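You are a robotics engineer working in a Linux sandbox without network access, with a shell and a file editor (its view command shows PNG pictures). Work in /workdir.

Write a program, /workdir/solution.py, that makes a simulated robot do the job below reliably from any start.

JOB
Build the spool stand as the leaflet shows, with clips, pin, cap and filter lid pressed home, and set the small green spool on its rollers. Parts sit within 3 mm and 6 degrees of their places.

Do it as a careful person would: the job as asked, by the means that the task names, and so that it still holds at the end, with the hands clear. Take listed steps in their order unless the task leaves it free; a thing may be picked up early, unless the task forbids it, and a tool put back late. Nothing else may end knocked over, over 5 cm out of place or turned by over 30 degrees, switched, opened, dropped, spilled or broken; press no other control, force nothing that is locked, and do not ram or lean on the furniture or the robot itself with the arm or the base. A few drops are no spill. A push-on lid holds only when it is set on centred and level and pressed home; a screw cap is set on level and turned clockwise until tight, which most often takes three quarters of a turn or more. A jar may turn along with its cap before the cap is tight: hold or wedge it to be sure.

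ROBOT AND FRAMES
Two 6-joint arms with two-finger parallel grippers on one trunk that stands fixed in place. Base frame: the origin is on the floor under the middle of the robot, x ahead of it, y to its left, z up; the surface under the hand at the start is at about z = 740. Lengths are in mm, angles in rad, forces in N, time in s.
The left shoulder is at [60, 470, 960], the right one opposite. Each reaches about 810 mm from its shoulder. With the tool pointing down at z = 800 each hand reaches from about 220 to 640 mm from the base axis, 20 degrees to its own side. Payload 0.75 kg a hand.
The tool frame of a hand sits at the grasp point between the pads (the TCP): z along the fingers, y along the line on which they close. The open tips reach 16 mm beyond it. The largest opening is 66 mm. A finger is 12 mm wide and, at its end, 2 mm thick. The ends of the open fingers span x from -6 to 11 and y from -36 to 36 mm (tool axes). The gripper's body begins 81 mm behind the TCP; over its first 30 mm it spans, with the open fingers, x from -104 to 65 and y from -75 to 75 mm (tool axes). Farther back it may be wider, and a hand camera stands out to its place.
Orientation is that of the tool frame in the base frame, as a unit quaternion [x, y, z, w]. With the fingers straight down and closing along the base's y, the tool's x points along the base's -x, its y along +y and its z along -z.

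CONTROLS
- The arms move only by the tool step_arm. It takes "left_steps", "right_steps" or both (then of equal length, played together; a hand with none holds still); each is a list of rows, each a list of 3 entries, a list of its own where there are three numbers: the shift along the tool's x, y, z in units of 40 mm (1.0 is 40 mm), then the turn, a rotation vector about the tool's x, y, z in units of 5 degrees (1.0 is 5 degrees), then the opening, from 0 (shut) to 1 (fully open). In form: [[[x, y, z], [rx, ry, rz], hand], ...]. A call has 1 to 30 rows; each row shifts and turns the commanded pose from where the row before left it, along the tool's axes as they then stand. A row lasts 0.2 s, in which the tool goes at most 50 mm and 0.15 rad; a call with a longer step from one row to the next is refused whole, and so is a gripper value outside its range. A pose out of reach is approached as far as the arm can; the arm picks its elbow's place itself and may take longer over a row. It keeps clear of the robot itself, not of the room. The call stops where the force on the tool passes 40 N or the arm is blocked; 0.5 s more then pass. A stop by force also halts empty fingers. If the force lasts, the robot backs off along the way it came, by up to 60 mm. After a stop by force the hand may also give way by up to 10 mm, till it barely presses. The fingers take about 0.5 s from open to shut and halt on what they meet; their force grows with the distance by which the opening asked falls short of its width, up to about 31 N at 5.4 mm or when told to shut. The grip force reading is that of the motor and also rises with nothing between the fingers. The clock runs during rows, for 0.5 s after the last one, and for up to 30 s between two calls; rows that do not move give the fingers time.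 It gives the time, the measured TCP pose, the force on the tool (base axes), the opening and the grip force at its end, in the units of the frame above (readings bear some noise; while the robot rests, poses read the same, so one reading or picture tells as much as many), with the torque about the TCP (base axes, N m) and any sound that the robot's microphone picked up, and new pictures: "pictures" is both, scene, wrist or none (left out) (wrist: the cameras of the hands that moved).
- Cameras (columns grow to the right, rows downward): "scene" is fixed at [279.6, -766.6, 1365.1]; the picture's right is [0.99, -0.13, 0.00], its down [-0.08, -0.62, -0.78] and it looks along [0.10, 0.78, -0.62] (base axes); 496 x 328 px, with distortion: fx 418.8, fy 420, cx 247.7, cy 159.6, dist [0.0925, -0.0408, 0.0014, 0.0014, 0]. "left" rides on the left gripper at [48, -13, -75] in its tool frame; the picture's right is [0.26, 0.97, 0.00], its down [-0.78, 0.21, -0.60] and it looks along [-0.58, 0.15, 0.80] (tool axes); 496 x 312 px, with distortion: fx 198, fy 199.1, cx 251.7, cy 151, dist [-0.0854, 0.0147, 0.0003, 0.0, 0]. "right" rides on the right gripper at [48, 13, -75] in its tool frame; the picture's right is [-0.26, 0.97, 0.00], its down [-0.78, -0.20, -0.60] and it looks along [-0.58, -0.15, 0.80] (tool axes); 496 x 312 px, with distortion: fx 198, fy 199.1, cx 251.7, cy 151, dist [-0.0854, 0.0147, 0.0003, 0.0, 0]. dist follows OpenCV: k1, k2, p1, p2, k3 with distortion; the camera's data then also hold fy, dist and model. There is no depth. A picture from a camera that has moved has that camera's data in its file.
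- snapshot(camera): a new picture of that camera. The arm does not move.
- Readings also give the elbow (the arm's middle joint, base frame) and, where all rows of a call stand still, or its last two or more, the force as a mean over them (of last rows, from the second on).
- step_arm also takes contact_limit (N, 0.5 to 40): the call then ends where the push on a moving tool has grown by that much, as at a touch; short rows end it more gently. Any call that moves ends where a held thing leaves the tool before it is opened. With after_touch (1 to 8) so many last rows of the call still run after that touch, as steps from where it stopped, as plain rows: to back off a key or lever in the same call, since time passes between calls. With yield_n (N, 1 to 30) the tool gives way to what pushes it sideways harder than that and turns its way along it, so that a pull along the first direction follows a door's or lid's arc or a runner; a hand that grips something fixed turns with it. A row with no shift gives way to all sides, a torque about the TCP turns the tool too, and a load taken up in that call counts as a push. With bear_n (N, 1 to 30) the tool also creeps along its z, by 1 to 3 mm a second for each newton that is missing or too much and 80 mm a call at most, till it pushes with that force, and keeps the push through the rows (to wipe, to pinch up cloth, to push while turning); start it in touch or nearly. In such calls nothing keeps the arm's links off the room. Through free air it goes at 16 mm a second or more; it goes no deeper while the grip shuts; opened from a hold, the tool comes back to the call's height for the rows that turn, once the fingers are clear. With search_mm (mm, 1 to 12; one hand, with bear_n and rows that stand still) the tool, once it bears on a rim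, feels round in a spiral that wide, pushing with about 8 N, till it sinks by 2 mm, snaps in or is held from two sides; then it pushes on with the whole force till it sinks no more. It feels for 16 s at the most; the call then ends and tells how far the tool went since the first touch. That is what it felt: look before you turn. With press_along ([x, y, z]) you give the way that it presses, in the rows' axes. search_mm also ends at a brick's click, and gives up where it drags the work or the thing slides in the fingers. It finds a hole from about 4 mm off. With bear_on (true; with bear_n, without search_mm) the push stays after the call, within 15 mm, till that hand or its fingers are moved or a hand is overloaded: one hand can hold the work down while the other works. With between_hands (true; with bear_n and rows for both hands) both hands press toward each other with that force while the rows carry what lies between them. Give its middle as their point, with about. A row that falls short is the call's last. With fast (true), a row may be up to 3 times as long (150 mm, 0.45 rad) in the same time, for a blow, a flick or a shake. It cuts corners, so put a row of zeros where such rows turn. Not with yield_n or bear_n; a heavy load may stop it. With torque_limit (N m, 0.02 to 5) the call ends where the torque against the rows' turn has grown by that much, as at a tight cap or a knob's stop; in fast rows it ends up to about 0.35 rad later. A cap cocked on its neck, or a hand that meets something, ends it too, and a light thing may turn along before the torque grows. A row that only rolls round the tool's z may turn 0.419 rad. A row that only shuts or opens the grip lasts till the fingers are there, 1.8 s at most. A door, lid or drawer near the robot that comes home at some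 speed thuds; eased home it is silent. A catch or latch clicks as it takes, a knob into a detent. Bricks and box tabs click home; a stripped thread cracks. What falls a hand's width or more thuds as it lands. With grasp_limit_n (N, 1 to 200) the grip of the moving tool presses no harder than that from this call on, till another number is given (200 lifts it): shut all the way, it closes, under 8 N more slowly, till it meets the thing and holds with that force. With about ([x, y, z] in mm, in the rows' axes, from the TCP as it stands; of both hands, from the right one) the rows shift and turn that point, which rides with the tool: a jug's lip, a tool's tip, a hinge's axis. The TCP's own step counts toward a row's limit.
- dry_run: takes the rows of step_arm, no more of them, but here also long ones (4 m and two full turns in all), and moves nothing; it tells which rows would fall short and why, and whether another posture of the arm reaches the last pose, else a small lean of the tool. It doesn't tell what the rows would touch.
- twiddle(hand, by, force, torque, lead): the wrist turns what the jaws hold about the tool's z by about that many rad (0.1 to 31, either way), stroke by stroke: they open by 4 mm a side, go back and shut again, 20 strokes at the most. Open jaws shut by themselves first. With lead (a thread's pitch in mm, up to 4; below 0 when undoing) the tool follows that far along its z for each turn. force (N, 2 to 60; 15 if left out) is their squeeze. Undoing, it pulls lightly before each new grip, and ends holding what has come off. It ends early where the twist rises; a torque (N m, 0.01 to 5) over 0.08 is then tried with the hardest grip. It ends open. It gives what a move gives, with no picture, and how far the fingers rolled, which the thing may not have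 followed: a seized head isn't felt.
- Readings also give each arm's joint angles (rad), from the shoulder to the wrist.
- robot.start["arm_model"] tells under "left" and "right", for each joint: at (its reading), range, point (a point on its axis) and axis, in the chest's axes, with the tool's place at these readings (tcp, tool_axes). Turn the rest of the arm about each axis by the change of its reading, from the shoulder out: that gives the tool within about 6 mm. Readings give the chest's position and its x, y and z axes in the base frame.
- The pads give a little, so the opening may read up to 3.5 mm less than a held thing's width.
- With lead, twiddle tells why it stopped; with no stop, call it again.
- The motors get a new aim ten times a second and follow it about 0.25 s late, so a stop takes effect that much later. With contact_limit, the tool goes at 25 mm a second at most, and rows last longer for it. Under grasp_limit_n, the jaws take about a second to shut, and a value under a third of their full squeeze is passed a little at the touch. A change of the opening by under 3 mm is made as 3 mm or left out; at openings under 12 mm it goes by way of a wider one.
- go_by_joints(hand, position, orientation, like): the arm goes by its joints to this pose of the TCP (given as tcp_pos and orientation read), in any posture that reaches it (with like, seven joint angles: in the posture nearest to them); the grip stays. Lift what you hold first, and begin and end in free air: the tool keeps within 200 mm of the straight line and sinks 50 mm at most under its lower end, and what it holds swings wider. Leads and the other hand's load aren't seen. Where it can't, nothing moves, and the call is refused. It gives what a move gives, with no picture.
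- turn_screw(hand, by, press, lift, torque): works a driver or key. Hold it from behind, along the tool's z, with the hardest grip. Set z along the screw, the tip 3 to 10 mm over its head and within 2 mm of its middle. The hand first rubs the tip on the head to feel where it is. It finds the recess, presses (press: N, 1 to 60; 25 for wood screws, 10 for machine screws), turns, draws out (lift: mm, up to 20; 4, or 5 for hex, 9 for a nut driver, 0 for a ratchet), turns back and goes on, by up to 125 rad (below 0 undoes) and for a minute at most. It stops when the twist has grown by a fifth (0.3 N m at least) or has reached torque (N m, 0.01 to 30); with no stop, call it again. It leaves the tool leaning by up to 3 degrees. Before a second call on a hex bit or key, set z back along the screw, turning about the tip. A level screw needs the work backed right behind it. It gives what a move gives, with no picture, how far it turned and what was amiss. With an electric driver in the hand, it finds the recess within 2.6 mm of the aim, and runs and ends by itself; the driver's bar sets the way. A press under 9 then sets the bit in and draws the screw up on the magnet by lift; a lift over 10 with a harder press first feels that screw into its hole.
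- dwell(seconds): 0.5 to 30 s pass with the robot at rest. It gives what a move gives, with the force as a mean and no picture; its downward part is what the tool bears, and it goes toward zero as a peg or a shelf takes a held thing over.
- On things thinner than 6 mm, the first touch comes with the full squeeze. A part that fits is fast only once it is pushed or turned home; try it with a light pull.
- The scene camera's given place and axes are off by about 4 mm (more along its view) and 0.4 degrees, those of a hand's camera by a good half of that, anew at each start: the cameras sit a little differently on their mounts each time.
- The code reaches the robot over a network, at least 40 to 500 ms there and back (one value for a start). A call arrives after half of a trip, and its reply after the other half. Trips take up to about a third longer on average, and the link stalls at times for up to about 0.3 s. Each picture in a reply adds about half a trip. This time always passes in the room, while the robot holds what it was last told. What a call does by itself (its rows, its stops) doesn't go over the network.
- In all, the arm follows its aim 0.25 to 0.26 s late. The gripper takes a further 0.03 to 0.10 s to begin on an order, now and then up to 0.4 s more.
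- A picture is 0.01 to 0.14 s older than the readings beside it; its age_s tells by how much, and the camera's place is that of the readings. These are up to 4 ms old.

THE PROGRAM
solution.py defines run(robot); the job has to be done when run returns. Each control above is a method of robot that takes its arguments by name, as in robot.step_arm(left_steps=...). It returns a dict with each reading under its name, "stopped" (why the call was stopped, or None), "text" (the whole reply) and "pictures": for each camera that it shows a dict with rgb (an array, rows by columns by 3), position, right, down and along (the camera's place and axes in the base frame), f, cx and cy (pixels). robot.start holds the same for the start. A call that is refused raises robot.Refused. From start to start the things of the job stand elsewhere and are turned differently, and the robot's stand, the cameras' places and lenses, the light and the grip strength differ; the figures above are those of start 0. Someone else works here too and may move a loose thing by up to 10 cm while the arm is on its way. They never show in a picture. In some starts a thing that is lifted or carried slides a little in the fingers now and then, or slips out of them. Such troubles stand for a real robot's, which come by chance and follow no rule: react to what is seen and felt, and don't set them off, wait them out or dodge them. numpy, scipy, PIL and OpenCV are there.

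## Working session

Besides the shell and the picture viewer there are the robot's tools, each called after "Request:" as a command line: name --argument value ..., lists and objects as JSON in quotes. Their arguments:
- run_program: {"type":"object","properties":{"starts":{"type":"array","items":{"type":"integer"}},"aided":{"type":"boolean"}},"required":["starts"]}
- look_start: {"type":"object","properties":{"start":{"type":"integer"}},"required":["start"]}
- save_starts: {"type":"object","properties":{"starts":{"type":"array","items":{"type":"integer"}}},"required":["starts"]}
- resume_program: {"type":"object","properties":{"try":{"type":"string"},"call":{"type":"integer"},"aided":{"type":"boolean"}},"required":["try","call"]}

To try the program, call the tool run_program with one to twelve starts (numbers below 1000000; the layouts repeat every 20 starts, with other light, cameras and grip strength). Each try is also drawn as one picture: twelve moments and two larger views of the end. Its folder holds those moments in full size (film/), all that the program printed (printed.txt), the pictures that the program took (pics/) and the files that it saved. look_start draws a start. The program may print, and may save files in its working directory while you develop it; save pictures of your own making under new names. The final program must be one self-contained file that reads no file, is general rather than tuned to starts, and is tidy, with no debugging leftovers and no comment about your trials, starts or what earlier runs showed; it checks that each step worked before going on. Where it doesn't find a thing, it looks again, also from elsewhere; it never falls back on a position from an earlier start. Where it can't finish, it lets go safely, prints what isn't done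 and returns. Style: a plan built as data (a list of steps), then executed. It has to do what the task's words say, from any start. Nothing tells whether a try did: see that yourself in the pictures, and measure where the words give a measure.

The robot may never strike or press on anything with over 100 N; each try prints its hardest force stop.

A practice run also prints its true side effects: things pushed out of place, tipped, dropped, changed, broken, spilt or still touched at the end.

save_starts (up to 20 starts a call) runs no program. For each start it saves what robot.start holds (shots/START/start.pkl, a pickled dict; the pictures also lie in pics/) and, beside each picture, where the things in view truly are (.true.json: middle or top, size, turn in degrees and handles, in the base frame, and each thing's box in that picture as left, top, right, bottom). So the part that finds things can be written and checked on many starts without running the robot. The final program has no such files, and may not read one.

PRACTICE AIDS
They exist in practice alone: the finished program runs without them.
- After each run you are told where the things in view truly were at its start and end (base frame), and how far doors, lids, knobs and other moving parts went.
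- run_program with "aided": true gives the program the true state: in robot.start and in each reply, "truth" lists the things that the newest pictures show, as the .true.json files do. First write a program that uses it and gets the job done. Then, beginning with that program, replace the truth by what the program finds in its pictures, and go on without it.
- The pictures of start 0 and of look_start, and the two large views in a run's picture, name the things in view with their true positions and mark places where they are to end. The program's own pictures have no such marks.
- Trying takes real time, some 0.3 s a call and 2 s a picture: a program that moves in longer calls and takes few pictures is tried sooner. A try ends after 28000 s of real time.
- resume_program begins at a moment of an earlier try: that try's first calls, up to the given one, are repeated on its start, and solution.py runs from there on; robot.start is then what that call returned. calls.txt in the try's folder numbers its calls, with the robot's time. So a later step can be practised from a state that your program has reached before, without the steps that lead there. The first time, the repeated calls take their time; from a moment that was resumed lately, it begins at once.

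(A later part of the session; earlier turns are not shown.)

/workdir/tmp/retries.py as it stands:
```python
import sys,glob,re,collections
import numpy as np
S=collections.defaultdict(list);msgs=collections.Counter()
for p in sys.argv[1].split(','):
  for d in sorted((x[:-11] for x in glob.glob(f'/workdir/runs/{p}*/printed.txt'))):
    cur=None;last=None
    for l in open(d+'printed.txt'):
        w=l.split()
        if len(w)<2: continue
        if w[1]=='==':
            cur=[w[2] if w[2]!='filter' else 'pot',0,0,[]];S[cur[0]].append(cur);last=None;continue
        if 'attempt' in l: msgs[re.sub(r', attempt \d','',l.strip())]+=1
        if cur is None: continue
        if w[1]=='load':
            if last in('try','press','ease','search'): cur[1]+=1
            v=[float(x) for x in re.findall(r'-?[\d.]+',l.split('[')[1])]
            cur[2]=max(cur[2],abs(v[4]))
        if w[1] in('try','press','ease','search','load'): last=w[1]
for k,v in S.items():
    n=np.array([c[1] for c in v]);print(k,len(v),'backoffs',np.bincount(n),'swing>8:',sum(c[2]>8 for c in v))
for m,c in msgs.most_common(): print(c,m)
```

Request:
run_program --starts '[484,485,486,487,488,489,490,491,492,493,494,495]' --aided true

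```text
start 484: the program ran to its end; ended at 697 s after 335 calls; force stops 0; side effects: none; picture: runs/066_start484/film.png
truly, at the start (base frame, mm): spool stand base middle [482.0, -9.0, 750.0], turned 106.0 degrees; side cheek middle [381.0, 361.0, 770.0], turned -93.0 degrees; spool roller middle [396.0, 271.0, 758.0], turned -93.0 degrees; side cheek middle [441.0, 358.0, 770.0], turned -93.0 degrees; spool roller middle [393.0, 216.0, 758.0], turned -93.0 degrees; filter pot middle [456.0, -255.0, 761.0], turned -98.0 degrees; filter wad middle [446.0, -325.0, 759.0], turned -98.0 degrees; guide pulley middle [520.0, -335.0, 751.0], turned -98.0 degrees; small green spool middle [523.0, 299.0, 814.0], turned -93.0 degrees; axle clip middle [383.0, -239.0, 756.0], turned -98.0 degrees; axle clip middle [375.0, -294.0, 756.0], turned -98.0 degrees; axle clip middle [367.0, -348.0, 756.0], turned -98.0 degrees; axle clip middle [359.0, -403.0, 756.0], turned -98.0 degrees; filter lid middle [435.0, -399.0, 752.0], turned -98.0 degrees; pulley pin middle [530.0, -266.0, 764.0], turned -98.0 degrees; pin cap middle [509.0, -410.0, 751.0], turned -98.0 degrees
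truly, at the end (base frame, mm): spool stand base middle [363.0, -52.0, 750.0], turned -99.0 degrees; side cheek middle [403.0, -10.0, 772.0], turned 81.0 degrees; side cheek middle [336.0, 0.0, 772.0], turned 81.0 degrees; spool roller middle [364.0, -42.0, 780.0], turned -98.0 degrees; filter pot middle [355.0, -103.0, 763.0], turned -76.0 degrees; guide pulley middle [348.0, -152.0, 767.0], turned -73.0 degrees; small green spool middle [371.0, -5.0, 851.0], turned -98.0 degrees; axle clip middle [342.0, 38.0, 798.0], turned -98.0 degrees; axle clip middle [398.0, -47.0, 798.0], turned -99.0 degrees; axle clip middle [330.0, -37.0, 798.0], turned -99.0 degrees; filter lid middle [355.0, -103.0, 782.0], turned -41.0 degrees; pin cap middle [347.0, -152.0, 783.0], turned -53.0 degrees; spool stand fittings tray middle [444.0, -336.0, 748.0], turned -99.0 degrees; spool stand parts tray middle [463.0, 302.0, 746.0], turned -93.0 degrees

start 485: the program ran to its end; ended at 621 s after 310 calls; force stops 0; side effects: none; picture: runs/066_start485/film.png
truly, at the start (base frame, mm): spool stand base middle [409.0, 137.0, 750.0], turned -95.0 degrees; side cheek middle [311.0, 520.0, 770.0], turned -86.0 degrees; spool roller middle [337.0, 432.0, 758.0], turned -86.0 degrees; side cheek middle [371.0, 524.0, 770.0], turned -86.0 degrees; spool roller middle [341.0, 378.0, 758.0], turned -86.0 degrees; filter pot middle [420.0, -88.0, 761.0], turned -87.0 degrees; filter wad middle [424.0, -158.0, 759.0], turned -87.0 degrees; guide pulley middle [498.0, -154.0, 751.0], turned -87.0 degrees; small green spool middle [460.0, 476.0, 814.0], turned -86.0 degrees; axle clip middle [345.0, -87.0, 756.0], turned -87.0 degrees; axle clip middle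 [348.0, -142.0, 756.0], turned -87.0 degrees; axle clip middle [350.0, -197.0, 756.0], turned -87.0 degrees; axle clip middle [353.0, -252.0, 756.0], turned -87.0 degrees; filter lid middle [427.0, -233.0, 752.0], turned -87.0 degrees; pulley pin middle [495.0, -84.0, 764.0], turned -87.0 degrees; pin cap middle [502.0, -229.0, 751.0], turned -87.0 degrees
truly, at the end (base frame, mm): spool stand base middle [367.0, 20.0, 750.0], turned -7.0 degrees; side cheek middle [316.0, -8.0, 772.0], turned 173.0 degrees; spool roller middle [282.0, 30.0, 780.0], turned -7.0 degrees; side cheek middle [324.0, 60.0, 772.0], turned 173.0 degrees; filter pot middle [418.0, 14.0, 763.0], turned -76.0 degrees; guide pulley middle [467.0, 8.0, 767.0], turned -89.0 degrees; small green spool middle [320.0, 27.0, 851.0], turned -7.0 degrees; axle clip middle [353.0, -12.0, 798.0], turned 172.0 degrees; axle clip middle [278.0, -3.0, 798.0], turned 173.0 degrees; filter lid middle [418.0, 14.0, 782.0], turned -72.0 degrees; pin cap middle [467.0, 7.0, 783.0], turned -56.0 degrees; spool stand parts tray middle [400.0, 471.0, 746.0], turned -86.0 degrees; spool stand fittings tray middle [427.0, -172.0, 748.0], turned -88.0 degrees

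start 486: the program ran to its end; ended at 650 s after 332 calls; force stops 0; side effects: none; picture: runs/066_start486/film.png
truly, at the start (base frame, mm): spool stand base middle [450.0, 57.0, 750.0], turned 21.0 degrees; side cheek middle [401.0, 399.0, 770.0], turned -88.0 degrees; spool roller middle [425.0, 311.0, 758.0], turned -88.0 degrees; side cheek middle [461.0, 401.0, 770.0], turned -88.0 degrees; spool roller middle [426.0, 256.0, 758.0], turned -88.0 degrees; filter pot middle [486.0, -136.0, 761.0], turned -96.0 degrees; filter wad middle [478.0, -206.0, 759.0], turned -96.0 degrees; guide pulley middle [553.0, -213.0, 751.0], turned -96.0 degrees; small green spool middle [548.0, 351.0, 814.0], turned -88.0 degrees; axle clip middle [411.0, -123.0, 756.0], turned -96.0 degrees; axle clip middle [406.0, -178.0, 756.0], turned -96.0 degrees; axle clip middle [400.0, -233.0, 756.0], turned -96.0 degrees; axle clip middle [394.0, -287.0, 756.0], turned -96.0 degrees; filter lid middle [471.0, -280.0, 752.0], turned -96.0 degrees; pulley pin middle [560.0, -144.0, 764.0], turned -96.0 degrees; pin cap middle [545.0, -288.0, 751.0], turned -96.0 degrees
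truly, at the end (base frame, mm): spool stand base middle [429.0, 4.0, 750.0], turned -17.0 degrees; side cheek middle [374.0, -15.0, 772.0], turned -17.0 degrees; spool roller middle [420.0, 6.0, 780.0], turned 163.0 degrees; filter pot middle [478.0, -11.0, 763.0], turned -87.0 degrees; guide pulley middle [526.0, -26.0, 767.0], turned -62.0 degrees; small green spool middle [383.0, 18.0, 851.0], turned -17.0 degrees; axle clip middle [410.0, -26.0, 798.0], turned 162.0 degrees; axle clip middle [338.0, -4.0, 798.0], turned 162.0 degrees; filter lid middle [478.0, -11.0, 782.0], turned -82.0 degrees; pin cap middle [526.0, -26.0, 783.0], turned -74.0 degrees; spool stand parts tray middle [488.0, 344.0, 746.0], turned -88.0 degrees; spool stand fittings tray middle [485.0, -207.0, 748.0], turned -96.0 degrees

start 487: the program ran to its end; ended at 604 s after 319 calls; force stops 0; side effects: none; picture: runs/066_start487/film.png
truly, at the start (base frame, mm): spool stand base middle [428.0, -7.0, 750.0], turned 112.0 degrees; side cheek middle [311.0, 330.0, 770.0], turned -78.0 degrees; spool roller middle [349.0, 247.0, 758.0], turned -78.0 degrees; side cheek middle [369.0, 342.0, 770.0], turned -78.0 degrees; spool roller middle [361.0, 193.0, 758.0], turned -78.0 degrees; filter pot middle [410.0, -217.0, 761.0], turned -83.0 degrees; filter wad middle [419.0, -287.0, 759.0], turned -83.0 degrees; guide pulley middle [494.0, -277.0, 751.0], turned -83.0 degrees; small green spool middle [464.0, 308.0, 814.0], turned -78.0 degrees; axle clip middle [335.0, -222.0, 756.0], turned -83.0 degrees; axle clip middle [342.0, -277.0, 756.0], turned -83.0 degrees; axle clip middle [350.0, -331.0, 756.0], turned -83.0 degrees; axle clip middle [357.0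, -386.0, 756.0], turned -83.0 degrees; filter lid middle [429.0, -361.0, 752.0], turned -83.0 degrees; pulley pin middle [485.0, -208.0, 764.0], turned -83.0 degrees; pin cap middle [504.0, -351.0, 751.0], turned -83.0 degrees
truly, at the end (base frame, mm): spool stand base middle [382.0, -28.0, 750.0], turned -14.0 degrees; side cheek middle [328.0, -50.0, 772.0], turned -14.0 degrees; spool roller middle [374.0, -27.0, 780.0], turned 166.0 degrees; filter pot middle [432.0, -41.0, 763.0], turned -68.0 degrees; guide pulley middle [480.0, -52.0, 767.0], turned 63.0 degrees; small green spool middle [336.0, -18.0, 851.0], turned -14.0 degrees; axle clip middle [365.0, -59.0, 798.0], turned 166.0 degrees; axle clip middle [291.0, -41.0, 798.0], turned 166.0 degrees; filter lid middle [432.0, -41.0, 782.0], turned -50.0 degrees; pin cap middle [480.0, -52.0, 783.0], turned -63.0 degrees; spool stand fittings tray middle [426.0, -296.0, 748.0], turned -82.0 degrees; spool stand parts tray middle [405.0, 296.0, 746.0], turned -78.0 degrees

start 488: the program ran to its end; ended at 817 s after 378 calls; force stops 0; side effects: none; picture: runs/066_start488/film.png
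truly, at the start (base frame, mm): spool stand base middle [447.0, 13.0, 750.0], turned 153.0 degrees; side cheek middle [361.0, 335.0, 770.0], turned -80.0 degrees; spool roller middle [396.0, 251.0, 758.0], turned -80.0 degrees; side cheek middle [420.0, 346.0, 770.0], turned -80.0 degrees; spool roller middle [406.0, 197.0, 758.0], turned -80.0 degrees; filter pot middle [433.0, -193.0, 761.0], turned -82.0 degrees; filter wad middle [442.0, -263.0, 759.0], turned -82.0 degrees; guide pulley middle [517.0, -253.0, 751.0], turned -82.0 degrees; small green spool middle [513.0, 309.0, 814.0], turned -80.0 degrees; axle clip middle [358.0, -198.0, 756.0], turned -82.0 degrees; axle clip middle [365.0, -253.0, 756.0], turned -82.0 degrees; axle clip middle [373.0, -307.0, 756.0], turned -82.0 degrees; axle clip middle [380.0, -362.0, 756.0], turned -82.0 degrees; filter lid middle [452.0, -337.0, 752.0], turned -82.0 degrees; pulley pin middle [507.0, -183.0, 764.0], turned -82.0 degrees; pin cap middle [527.0, -327.0, 751.0], turned -82.0 degrees
truly, at the end (base frame, mm): spool stand base middle [413.0, -24.0, 750.0], turned -26.0 degrees; side cheek middle [355.0, -34.0, 772.0], turned -26.0 degrees; spool roller middle [404.0, -20.0, 780.0], turned 154.0 degrees; filter pot middle [459.0, -46.0, 763.0], turned -73.0 degrees; guide pulley middle [503.0, -68.0, 767.0], turned -89.0 degrees; small green spool middle [370.0, -3.0, 851.0], turned -26.0 degrees; axle clip middle [389.0, -50.0, 798.0], turned 155.0 degrees; axle clip middle [321.0, -17.0, 798.0], turned 153.0 degrees; filter lid middle [459.0, -46.0, 782.0], turned -43.0 degrees; pin cap middle [503.0, -69.0, 783.0], turned -69.0 degrees; spool stand fittings tray middle [446.0, -272.0, 748.0], turned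 -81.0 degrees; spool stand parts tray middle [454.0, 298.0, 746.0], turned -80.0 degrees

start 489: the program ran to its end; ended at 768 s after 329 calls; force stops 0; side effects: none; picture: runs/066_start489/film.png
truly, at the start (base frame, mm): spool stand base middle [422.0, 25.0, 750.0], turned 23.0 degrees; side cheek middle [312.0, 371.0, 770.0], turned -88.0 degrees; spool roller middle [334.0, 282.0, 758.0], turned -88.0 degrees; side cheek middle [372.0, 372.0, 770.0], turned -88.0 degrees; spool roller middle [336.0, 227.0, 758.0], turned -88.0 degrees; filter pot middle [395.0, -167.0, 761.0], turned -92.0 degrees; filter wad middle [393.0, -237.0, 759.0], turned -92.0 degrees; guide pulley middle [468.0, -239.0, 751.0], turned -92.0 degrees; small green spool middle [458.0, 321.0, 814.0], turned -88.0 degrees; axle clip middle [320.0, -159.0, 756.0], turned -92.0 degrees; axle clip middle [318.0, -214.0, 756.0], turned -92.0 degrees; axle clip middle [317.0, -269.0, 756.0], turned -92.0 degrees; axle clip middle [315.0, -324.0, 756.0], turned -92.0 degrees; filter lid middle [390.0, -312.0, 752.0], turned -92.0 degrees; pulley pin middle [470.0, -169.0, 764.0], turned -92.0 degrees; pin cap middle [465.0, -314.0, 751.0], turned -92.0 degrees
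truly, at the end (base frame, mm): spool stand base middle [377.0, -25.0, 750.0], turned -23.0 degrees; side cheek middle [320.0, -38.0, 772.0], turned -23.0 degrees; spool roller middle [368.0, -23.0, 780.0], turned 157.0 degrees; filter pot middle [425.0, -45.0, 763.0], turned -76.0 degrees; guide pulley middle [470.0, -65.0, 767.0], turned -94.0 degrees; small green spool middle [333.0, -7.0, 851.0], turned -23.0 degrees; axle clip middle [355.0, -53.0, 798.0], turned 157.0 degrees; axle clip middle [285.0, -23.0, 798.0], turned 156.0 degrees; filter lid middle [425.0, -45.0, 782.0], turned -54.0 degrees; pin cap middle [469.0, -65.0, 783.0], turned -75.0 degrees; spool stand parts tray middle [399.0, 319.0, 746.0], turned -88.0 degrees; spool stand fittings tray middle [395.0, -248.0, 748.0], turned -92.0 degrees

start 490: the program ran to its end; ended at 699 s after 332 calls; force stops 0; side effects: none; picture: runs/066_start490/film.png
truly, at the start (base frame, mm): spool stand base middle [416.0, 19.0, 750.0], turned 26.0 degrees; side cheek middle [348.0, 370.0, 770.0], turned -95.0 degrees; spool roller middle [359.0, 280.0, 758.0], turned -95.0 degrees; side cheek middle [407.0, 364.0, 770.0], turned -95.0 degrees; spool roller middle [354.0, 225.0, 758.0], turned -95.0 degrees; filter pot middle [394.0, -228.0, 761.0], turned -77.0 degrees; filter wad middle [410.0, -296.0, 759.0], turned -77.0 degrees; guide pulley middle [483.0, -279.0, 751.0], turned -77.0 degrees; small green spool middle [487.0, 303.0, 814.0], turned -95.0 degrees; axle clip middle [320.0, -240.0, 756.0], turned -77.0 degrees; axle clip middle [333.0, -294.0, 756.0], turned -77.0 degrees; axle clip middle [345.0, -347.0, 756.0], turned -77.0 degrees; axle clip middle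 [358.0, -401.0, 756.0], turned -77.0 degrees; filter lid middle [428.0, -369.0, 752.0], turned -77.0 degrees; pulley pin middle [467.0, -211.0, 764.0], turned -77.0 degrees; pin cap middle [501.0, -352.0, 751.0], turned -77.0 degrees
truly, at the end (base frame, mm): spool stand base middle [381.0, -25.0, 750.0], turned -24.0 degrees; side cheek middle [324.0, -37.0, 772.0], turned -24.0 degrees; side cheek middle [352.0, 26.0, 772.0], turned 156.0 degrees; spool roller middle [373.0, -22.0, 780.0], turned 156.0 degrees; filter pot middle [428.0, -45.0, 763.0], turned -68.0 degrees; guide pulley middle [473.0, -66.0, 767.0], turned -87.0 degrees; small green spool middle [338.0, -5.0, 851.0], turned -24.0 degrees; axle clip middle [386.0, 10.0, 798.0], turned -24.0 degrees; axle clip middle [317.0, 41.0, 798.0], turned 156.0 degrees; axle clip middle [359.0, -52.0, 798.0], turned 154.0 degrees; axle clip middle [289.0, -21.0, 798.0], turned -24.0 degrees; filter lid middle [428.0, -45.0, 782.0], turned -46.0 degrees; pin cap middle [472.0, -66.0, 783.0], turned -63.0 degrees; spool stand fittings tray middle [414.0, -307.0, 748.0], turned -77.0 degrees; spool stand parts tray middle [427.0, 308.0, 746.0], turned -95.0 degrees

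start 491: the program ran to its end; ended at 708 s after 324 calls; force stops 0; side effects: none; picture: runs/066_start491/film.png
truly, at the start (base frame, mm): spool stand base middle [473.0, 44.0, 750.0], turned -91.0 degrees; side cheek middle [366.0, 410.0, 770.0], turned -95.0 degrees; spool roller middle [379.0, 319.0, 758.0], turned -95.0 degrees; side cheek middle [426.0, 405.0, 770.0], turned -95.0 degrees; spool roller middle [374.0, 265.0, 758.0], turned -95.0 degrees; filter pot middle [446.0, -149.0, 761.0], turned -87.0 degrees; filter wad middle [450.0, -219.0, 759.0], turned -87.0 degrees; guide pulley middle [525.0, -215.0, 751.0], turned -87.0 degrees; small green spool middle [506.0, 345.0, 814.0], turned -95.0 degrees; axle clip middle [371.0, -148.0, 756.0], turned -87.0 degrees; axle clip middle [374.0, -203.0, 756.0], turned -87.0 degrees; axle clip middle [377.0, -258.0, 756.0], turned -87.0 degrees; axle clip middle [379.0, -313.0, 756.0], turned -87.0 degrees; filter lid middle [454.0, -294.0, 752.0], turned -87.0 degrees; pulley pin middle [521.0, -146.0, 764.0], turned -87.0 degrees; pin cap middle [529.0, -290.0, 751.0], turned -87.0 degrees
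truly, at the end (base frame, mm): spool stand base middle [416.0, 14.0, 750.0], turned -25.0 degrees; side cheek middle [359.0, 4.0, 772.0], turned -25.0 degrees; filter pot middle [463.0, -7.0, 763.0], turned -75.0 degrees; guide pulley middle [508.0, -29.0, 767.0], turned -91.0 degrees; small green spool middle [374.0, 36.0, 851.0], turned -25.0 degrees; axle clip middle [393.0, -12.0, 798.0], turned 154.0 degrees; axle clip middle [325.0, 20.0, 798.0], turned 156.0 degrees; filter lid middle [463.0, -7.0, 782.0], turned -48.0 degrees; pin cap middle [507.0, -29.0, 783.0], turned -74.0 degrees; spool stand parts tray middle [446.0, 349.0, 746.0], turned -95.0 degrees; spool stand fittings tray middle [453.0, -230.0, 748.0], turned -87.0 degrees

start 492: the program ran to its end; ended at 588 s after 310 calls; force stops 0; side effects: none; picture: runs/066_start492/film.png
truly, at the start (base frame, mm): spool stand base middle [341.0, -16.0, 750.0], turned -98.0 degrees; side cheek middle [348.0, 395.0, 770.0], turned -103.0 degrees; spool roller middle [347.0, 304.0, 758.0], turned -103.0 degrees; side cheek middle [406.0, 382.0, 770.0], turned -103.0 degrees; spool roller middle [335.0, 251.0, 758.0], turned -103.0 degrees; filter pot middle [424.0, -245.0, 761.0], turned -105.0 degrees; filter wad middle [406.0, -312.0, 759.0], turned -105.0 degrees; guide pulley middle [478.0, -332.0, 751.0], turned -105.0 degrees; small green spool middle [477.0, 311.0, 814.0], turned -103.0 degrees; axle clip middle [353.0, -220.0, 756.0], turned -105.0 degrees; axle clip middle [339.0, -273.0, 756.0], turned -105.0 degrees; axle clip middle [324.0, -327.0, 756.0], turned -105.0 degrees; axle clip middle [310.0, -380.0, 756.0], turned -105.0 degrees; filter lid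 middle [387.0, -385.0, 752.0], turned -105.0 degrees; pulley pin middle [497.0, -264.0, 764.0], turned -105.0 degrees; pin cap middle [459.0, -404.0, 751.0], turned -105.0 degrees
truly, at the end (base frame, mm): spool stand base middle [358.0, -36.0, 750.0], turned -60.0 degrees; side cheek middle [304.0, -12.0, 772.0], turned -60.0 degrees; side cheek middle [363.0, 23.0, 772.0], turned 120.0 degrees; spool roller middle [352.0, -28.0, 780.0], turned -60.0 degrees; filter pot middle [384.0, -81.0, 763.0], turned -98.0 degrees; guide pulley middle [408.0, -123.0, 767.0], turned -43.0 degrees; small green spool middle [334.0, 6.0, 851.0], turned -60.0 degrees; axle clip middle [285.0, 21.0, 798.0], turned -60.0 degrees; axle clip middle [324.0, -44.0, 798.0], turned -60.0 degrees; filter lid middle [384.0, -81.0, 782.0], turned -88.0 degrees; pin cap middle [409.0, -122.0, 783.0], turned -62.0 degrees; spool stand fittings tray middle [406.0, -324.0, 748.0], turned -105.0 degrees; spool stand parts tray middle [419.0, 324.0, 746.0], turned -103.0 degrees

start 493: the program ran to its end; ended at 630 s after 302 calls; force stops 0; side effects: none; picture: runs/066_start493/film.png
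truly, at the start (base frame, mm): spool stand base middle [405.0, -4.0, 750.0], turned -166.0 degrees; side cheek middle [320.0, 395.0, 770.0], turned -94.0 degrees; spool roller middle [333.0, 305.0, 758.0], turned -94.0 degrees; side cheek middle [380.0, 390.0, 770.0], turned -94.0 degrees; spool roller middle [329.0, 250.0, 758.0], turned -94.0 degrees; filter pot middle [420.0, -167.0, 761.0], turned -94.0 degrees; filter wad middle [415.0, -236.0, 759.0], turned -94.0 degrees; guide pulley middle [490.0, -242.0, 751.0], turned -94.0 degrees; small green spool middle [461.0, 331.0, 814.0], turned -94.0 degrees; axle clip middle [346.0, -156.0, 756.0], turned -94.0 degrees; axle clip middle [342.0, -211.0, 756.0], turned -94.0 degrees; axle clip middle [338.0, -266.0, 756.0], turned -94.0 degrees; axle clip middle [333.0, -321.0, 756.0], turned -94.0 degrees; filter lid middle [409.0, -311.0, 752.0], turned -94.0 degrees; pulley pin middle [495.0, -172.0, 764.0], turned -94.0 degrees; pin cap middle [484.0, -317.0, 751.0], turned -94.0 degrees
truly, at the end (base frame, mm): spool stand base middle [382.0, -22.0, 750.0], turned -30.0 degrees; side cheek middle [324.0, -29.0, 772.0], turned -30.0 degrees; spool roller middle [308.0, 20.0, 780.0], turned -30.0 degrees; side cheek middle [358.0, 30.0, 772.0], turned 150.0 degrees; spool roller middle [374.0, -18.0, 780.0], turned 150.0 degrees; filter pot middle [427.0, -49.0, 763.0], turned -84.0 degrees; guide pulley middle [469.0, -73.0, 767.0], turned -103.0 degrees; small green spool middle [341.0, 1.0, 851.0], turned -30.0 degrees; axle clip middle [391.0, 12.0, 798.0], turned -30.0 degrees; axle clip middle [325.0, 49.0, 798.0], turned 151.0 degrees; axle clip middle [357.0, -47.0, 798.0], turned 150.0 degrees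; axle clip middle [291.0, -10.0, 798.0], turned -30.0 degrees; filter lid middle [427.0, -49.0, 782.0], turned -68.0 degrees; pin cap middle [470.0, -73.0, 783.0], turned -65.0 degrees; spool stand parts tray middle [401.0, 335.0, 746.0], turned -95.0 degrees; spool stand fittings tray middle [417.0, -249.0, 748.0], turned -94.0 degrees

start 494: the program ran to its end; ended at 600 s after 299 calls; force stops 0; side effects: none; picture: runs/066_start494/film.png
truly, at the start (base frame, mm): spool stand base middle [344.0, 90.0, 750.0], turned 96.0 degrees; side cheek middle [329.0, 453.0, 770.0], turned -89.0 degrees; spool roller middle [351.0, 364.0, 758.0], turned -89.0 degrees; side cheek middle [389.0, 454.0, 770.0], turned -89.0 degrees; spool roller middle [352.0, 309.0, 758.0], turned -89.0 degrees; filter pot middle [400.0, -157.0, 761.0], turned -87.0 degrees; filter wad middle [404.0, -226.0, 759.0], turned -87.0 degrees; guide pulley middle [479.0, -222.0, 751.0], turned -87.0 degrees; small green spool middle [475.0, 402.0, 814.0], turned -89.0 degrees; axle clip middle [325.0, -156.0, 756.0], turned -87.0 degrees; axle clip middle [328.0, -211.0, 756.0], turned -87.0 degrees; axle clip middle [332.0, -266.0, 756.0], turned -87.0 degrees; axle clip middle [335.0, -321.0, 756.0], turned -87.0 degrees; filter lid middle [409.0, -301.0, 752.0], turned -87.0 degrees; pin cap middle [484.0, -297.0, 751.0], turned -87.0 degrees; spool stand fittings tray middle [410.0, -236.0, 748.0], turned -87.0 degrees
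truly, at the end (base frame, mm): spool stand base middle [369.0, -39.0, 750.0], turned -7.0 degrees; side cheek middle [318.0, -67.0, 772.0], turned 173.0 degrees; spool roller middle [284.0, -29.0, 780.0], turned -7.0 degrees; side cheek middle [326.0, 1.0, 772.0], turned 173.0 degrees; spool roller middle [360.0, -38.0, 780.0], turned 173.0 degrees; filter pot middle [420.0, -46.0, 763.0], turned -69.0 degrees; guide pulley middle [469.0, -52.0, 767.0], turned -95.0 degrees; small green spool middle [322.0, -34.0, 851.0], turned -7.0 degrees; axle clip middle [364.0, -4.0, 798.0], turned 172.0 degrees; axle clip middle [289.0, 6.0, 798.0], turned 172.0 degrees; axle clip middle [355.0, -71.0, 798.0], turned 172.0 degrees; axle clip middle [280.0, -62.0, 798.0], turned 173.0 degrees; filter lid middle [420.0, -46.0, 782.0], turned -59.0 degrees; pin cap middle [469.0, -52.0, 783.0], turned -55.0 degrees; spool stand parts tray middle [416.0, 401.0, 746.0], turned -89.0 degrees; spool stand fittings tray middle [407.0, -238.0, 748.0], turned -86.0 degrees

start 495: the program ran to its end; ended at 693 s after 350 calls; force stops 0; side effects: none; picture: runs/066_start495/film.png
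truly, at the start (base frame, mm): spool stand base middle [466.0, 52.0, 750.0], turned -74.0 degrees; side cheek middle [360.0, 396.0, 770.0], turned -95.0 degrees; spool roller middle [373.0, 305.0, 758.0], turned -95.0 degrees; side cheek middle [420.0, 391.0, 770.0], turned -95.0 degrees; spool roller middle [368.0, 251.0, 758.0], turned -95.0 degrees; filter pot middle [479.0, -203.0, 761.0], turned -106.0 degrees; filter wad middle [459.0, -270.0, 759.0], turned -106.0 degrees; guide pulley middle [531.0, -291.0, 751.0], turned -106.0 degrees; small green spool middle [500.0, 330.0, 814.0], turned -95.0 degrees; axle clip middle [408.0, -177.0, 756.0], turned -106.0 degrees; axle clip middle [393.0, -230.0, 756.0], turned -106.0 degrees; axle clip middle [378.0, -283.0, 756.0], turned -106.0 degrees; axle clip middle [362.0, -336.0, 756.0], turned -106.0 degrees; filter lid middle [439.0, -342.0, 752.0], turned -106.0 degrees; pulley pin middle [551.0, -223.0, 764.0], turned -106.0 degrees; pin cap middle [511.0, -363.0, 751.0], turned -106.0 degrees
truly, at the end (base frame, mm): spool stand base middle [392.0, -33.0, 750.0], turned -38.0 degrees; side cheek middle [334.0, -30.0, 772.0], turned -38.0 degrees; side cheek middle [376.0, 23.0, 772.0], turned 142.0 degrees; spool roller middle [385.0, -27.0, 780.0], turned 142.0 degrees; filter pot middle [434.0, -64.0, 763.0], turned -104.0 degrees; guide pulley middle [472.0, -93.0, 767.0], turned -159.0 degrees; small green spool middle [354.0, -5.0, 851.0], turned -38.0 degrees; axle clip middle [304.0, -7.0, 798.0], turned -38.0 degrees; axle clip middle [364.0, -54.0, 798.0], turned 142.0 degrees; filter lid middle [434.0, -64.0, 782.0], turned -71.0 degrees; pin cap middle [472.0, -94.0, 783.0], turned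 -99.0 degrees; spool stand parts tray middle [440.0, 334.0, 746.0], turned -95.0 degrees; spool stand fittings tray middle [461.0, -281.0, 748.0], turned -106.0 degrees
```

```bash
cd /workdir && python3 tmp/retries.py 066; grep -L "is built" runs/066*/printed.txt; ls runs | tail -20; cat build.sh
```

```text
cheek 24 backoffs [20  4] swing>8: 1
roller 25 backoffs [24  1] swing>8: 0
clip 49 backoffs [48  0  1] swing>8: 0
pot 12 backoffs [9 1 2] swing>8: 0
wad 12 backoffs [12] swing>8: 0
lid 13 backoffs [13] swing>8: 1
pin 12 backoffs [12] swing>8: 0
pulley 14 backoffs [13  1] swing>8: 0
cap 13 backoffs [12  1] swing>8: 0
spool 15 backoffs [14  1] swing>8: 0
3 spool on the rollers: the part sits off its middle
2 pulley on the pin: the part is not as it was
1 cap on the pin: the part is not as it was
1 clip over an axle: the part is not as it was
1 lid on the pot: the part is no longer there
1 roller in its notches: the part is not as it was
065_start476
065_start477
065_start478
065_start483
066_start484
066_start485
066_start486
066_start487
066_start488
066_start489
066_start490
066_start491
066_start492
066_start493
066_start494
066_start495
tmp_start
tmp_start25
tmp_start29
tmp_start31
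#!/bin/bash
# build.sh [experiment.py | final]
cd /workdir
if [ "$1" = final ]; then cat src/[a-z]*.py | grep -v '# dev$' > solution.py
else cat src/[a-y]*.py dev/harness.py src/z_main.py $1 > solution.py; fi
python3 -c "import ast;ast.parse(open('solution.py').read())" && wc -l solution.py
```

```bash
cd /workdir && ./build.sh final && python3 tmp/lint.py; cp solution.py old/final_067.py; grep -n "open(\|pickle\|imwrite\|truth" solution.py | head
```

```text
2161 solution.py
dev? 916     def snapshot(self):
long 1305 126
long 1916 127
long 1924 127
```

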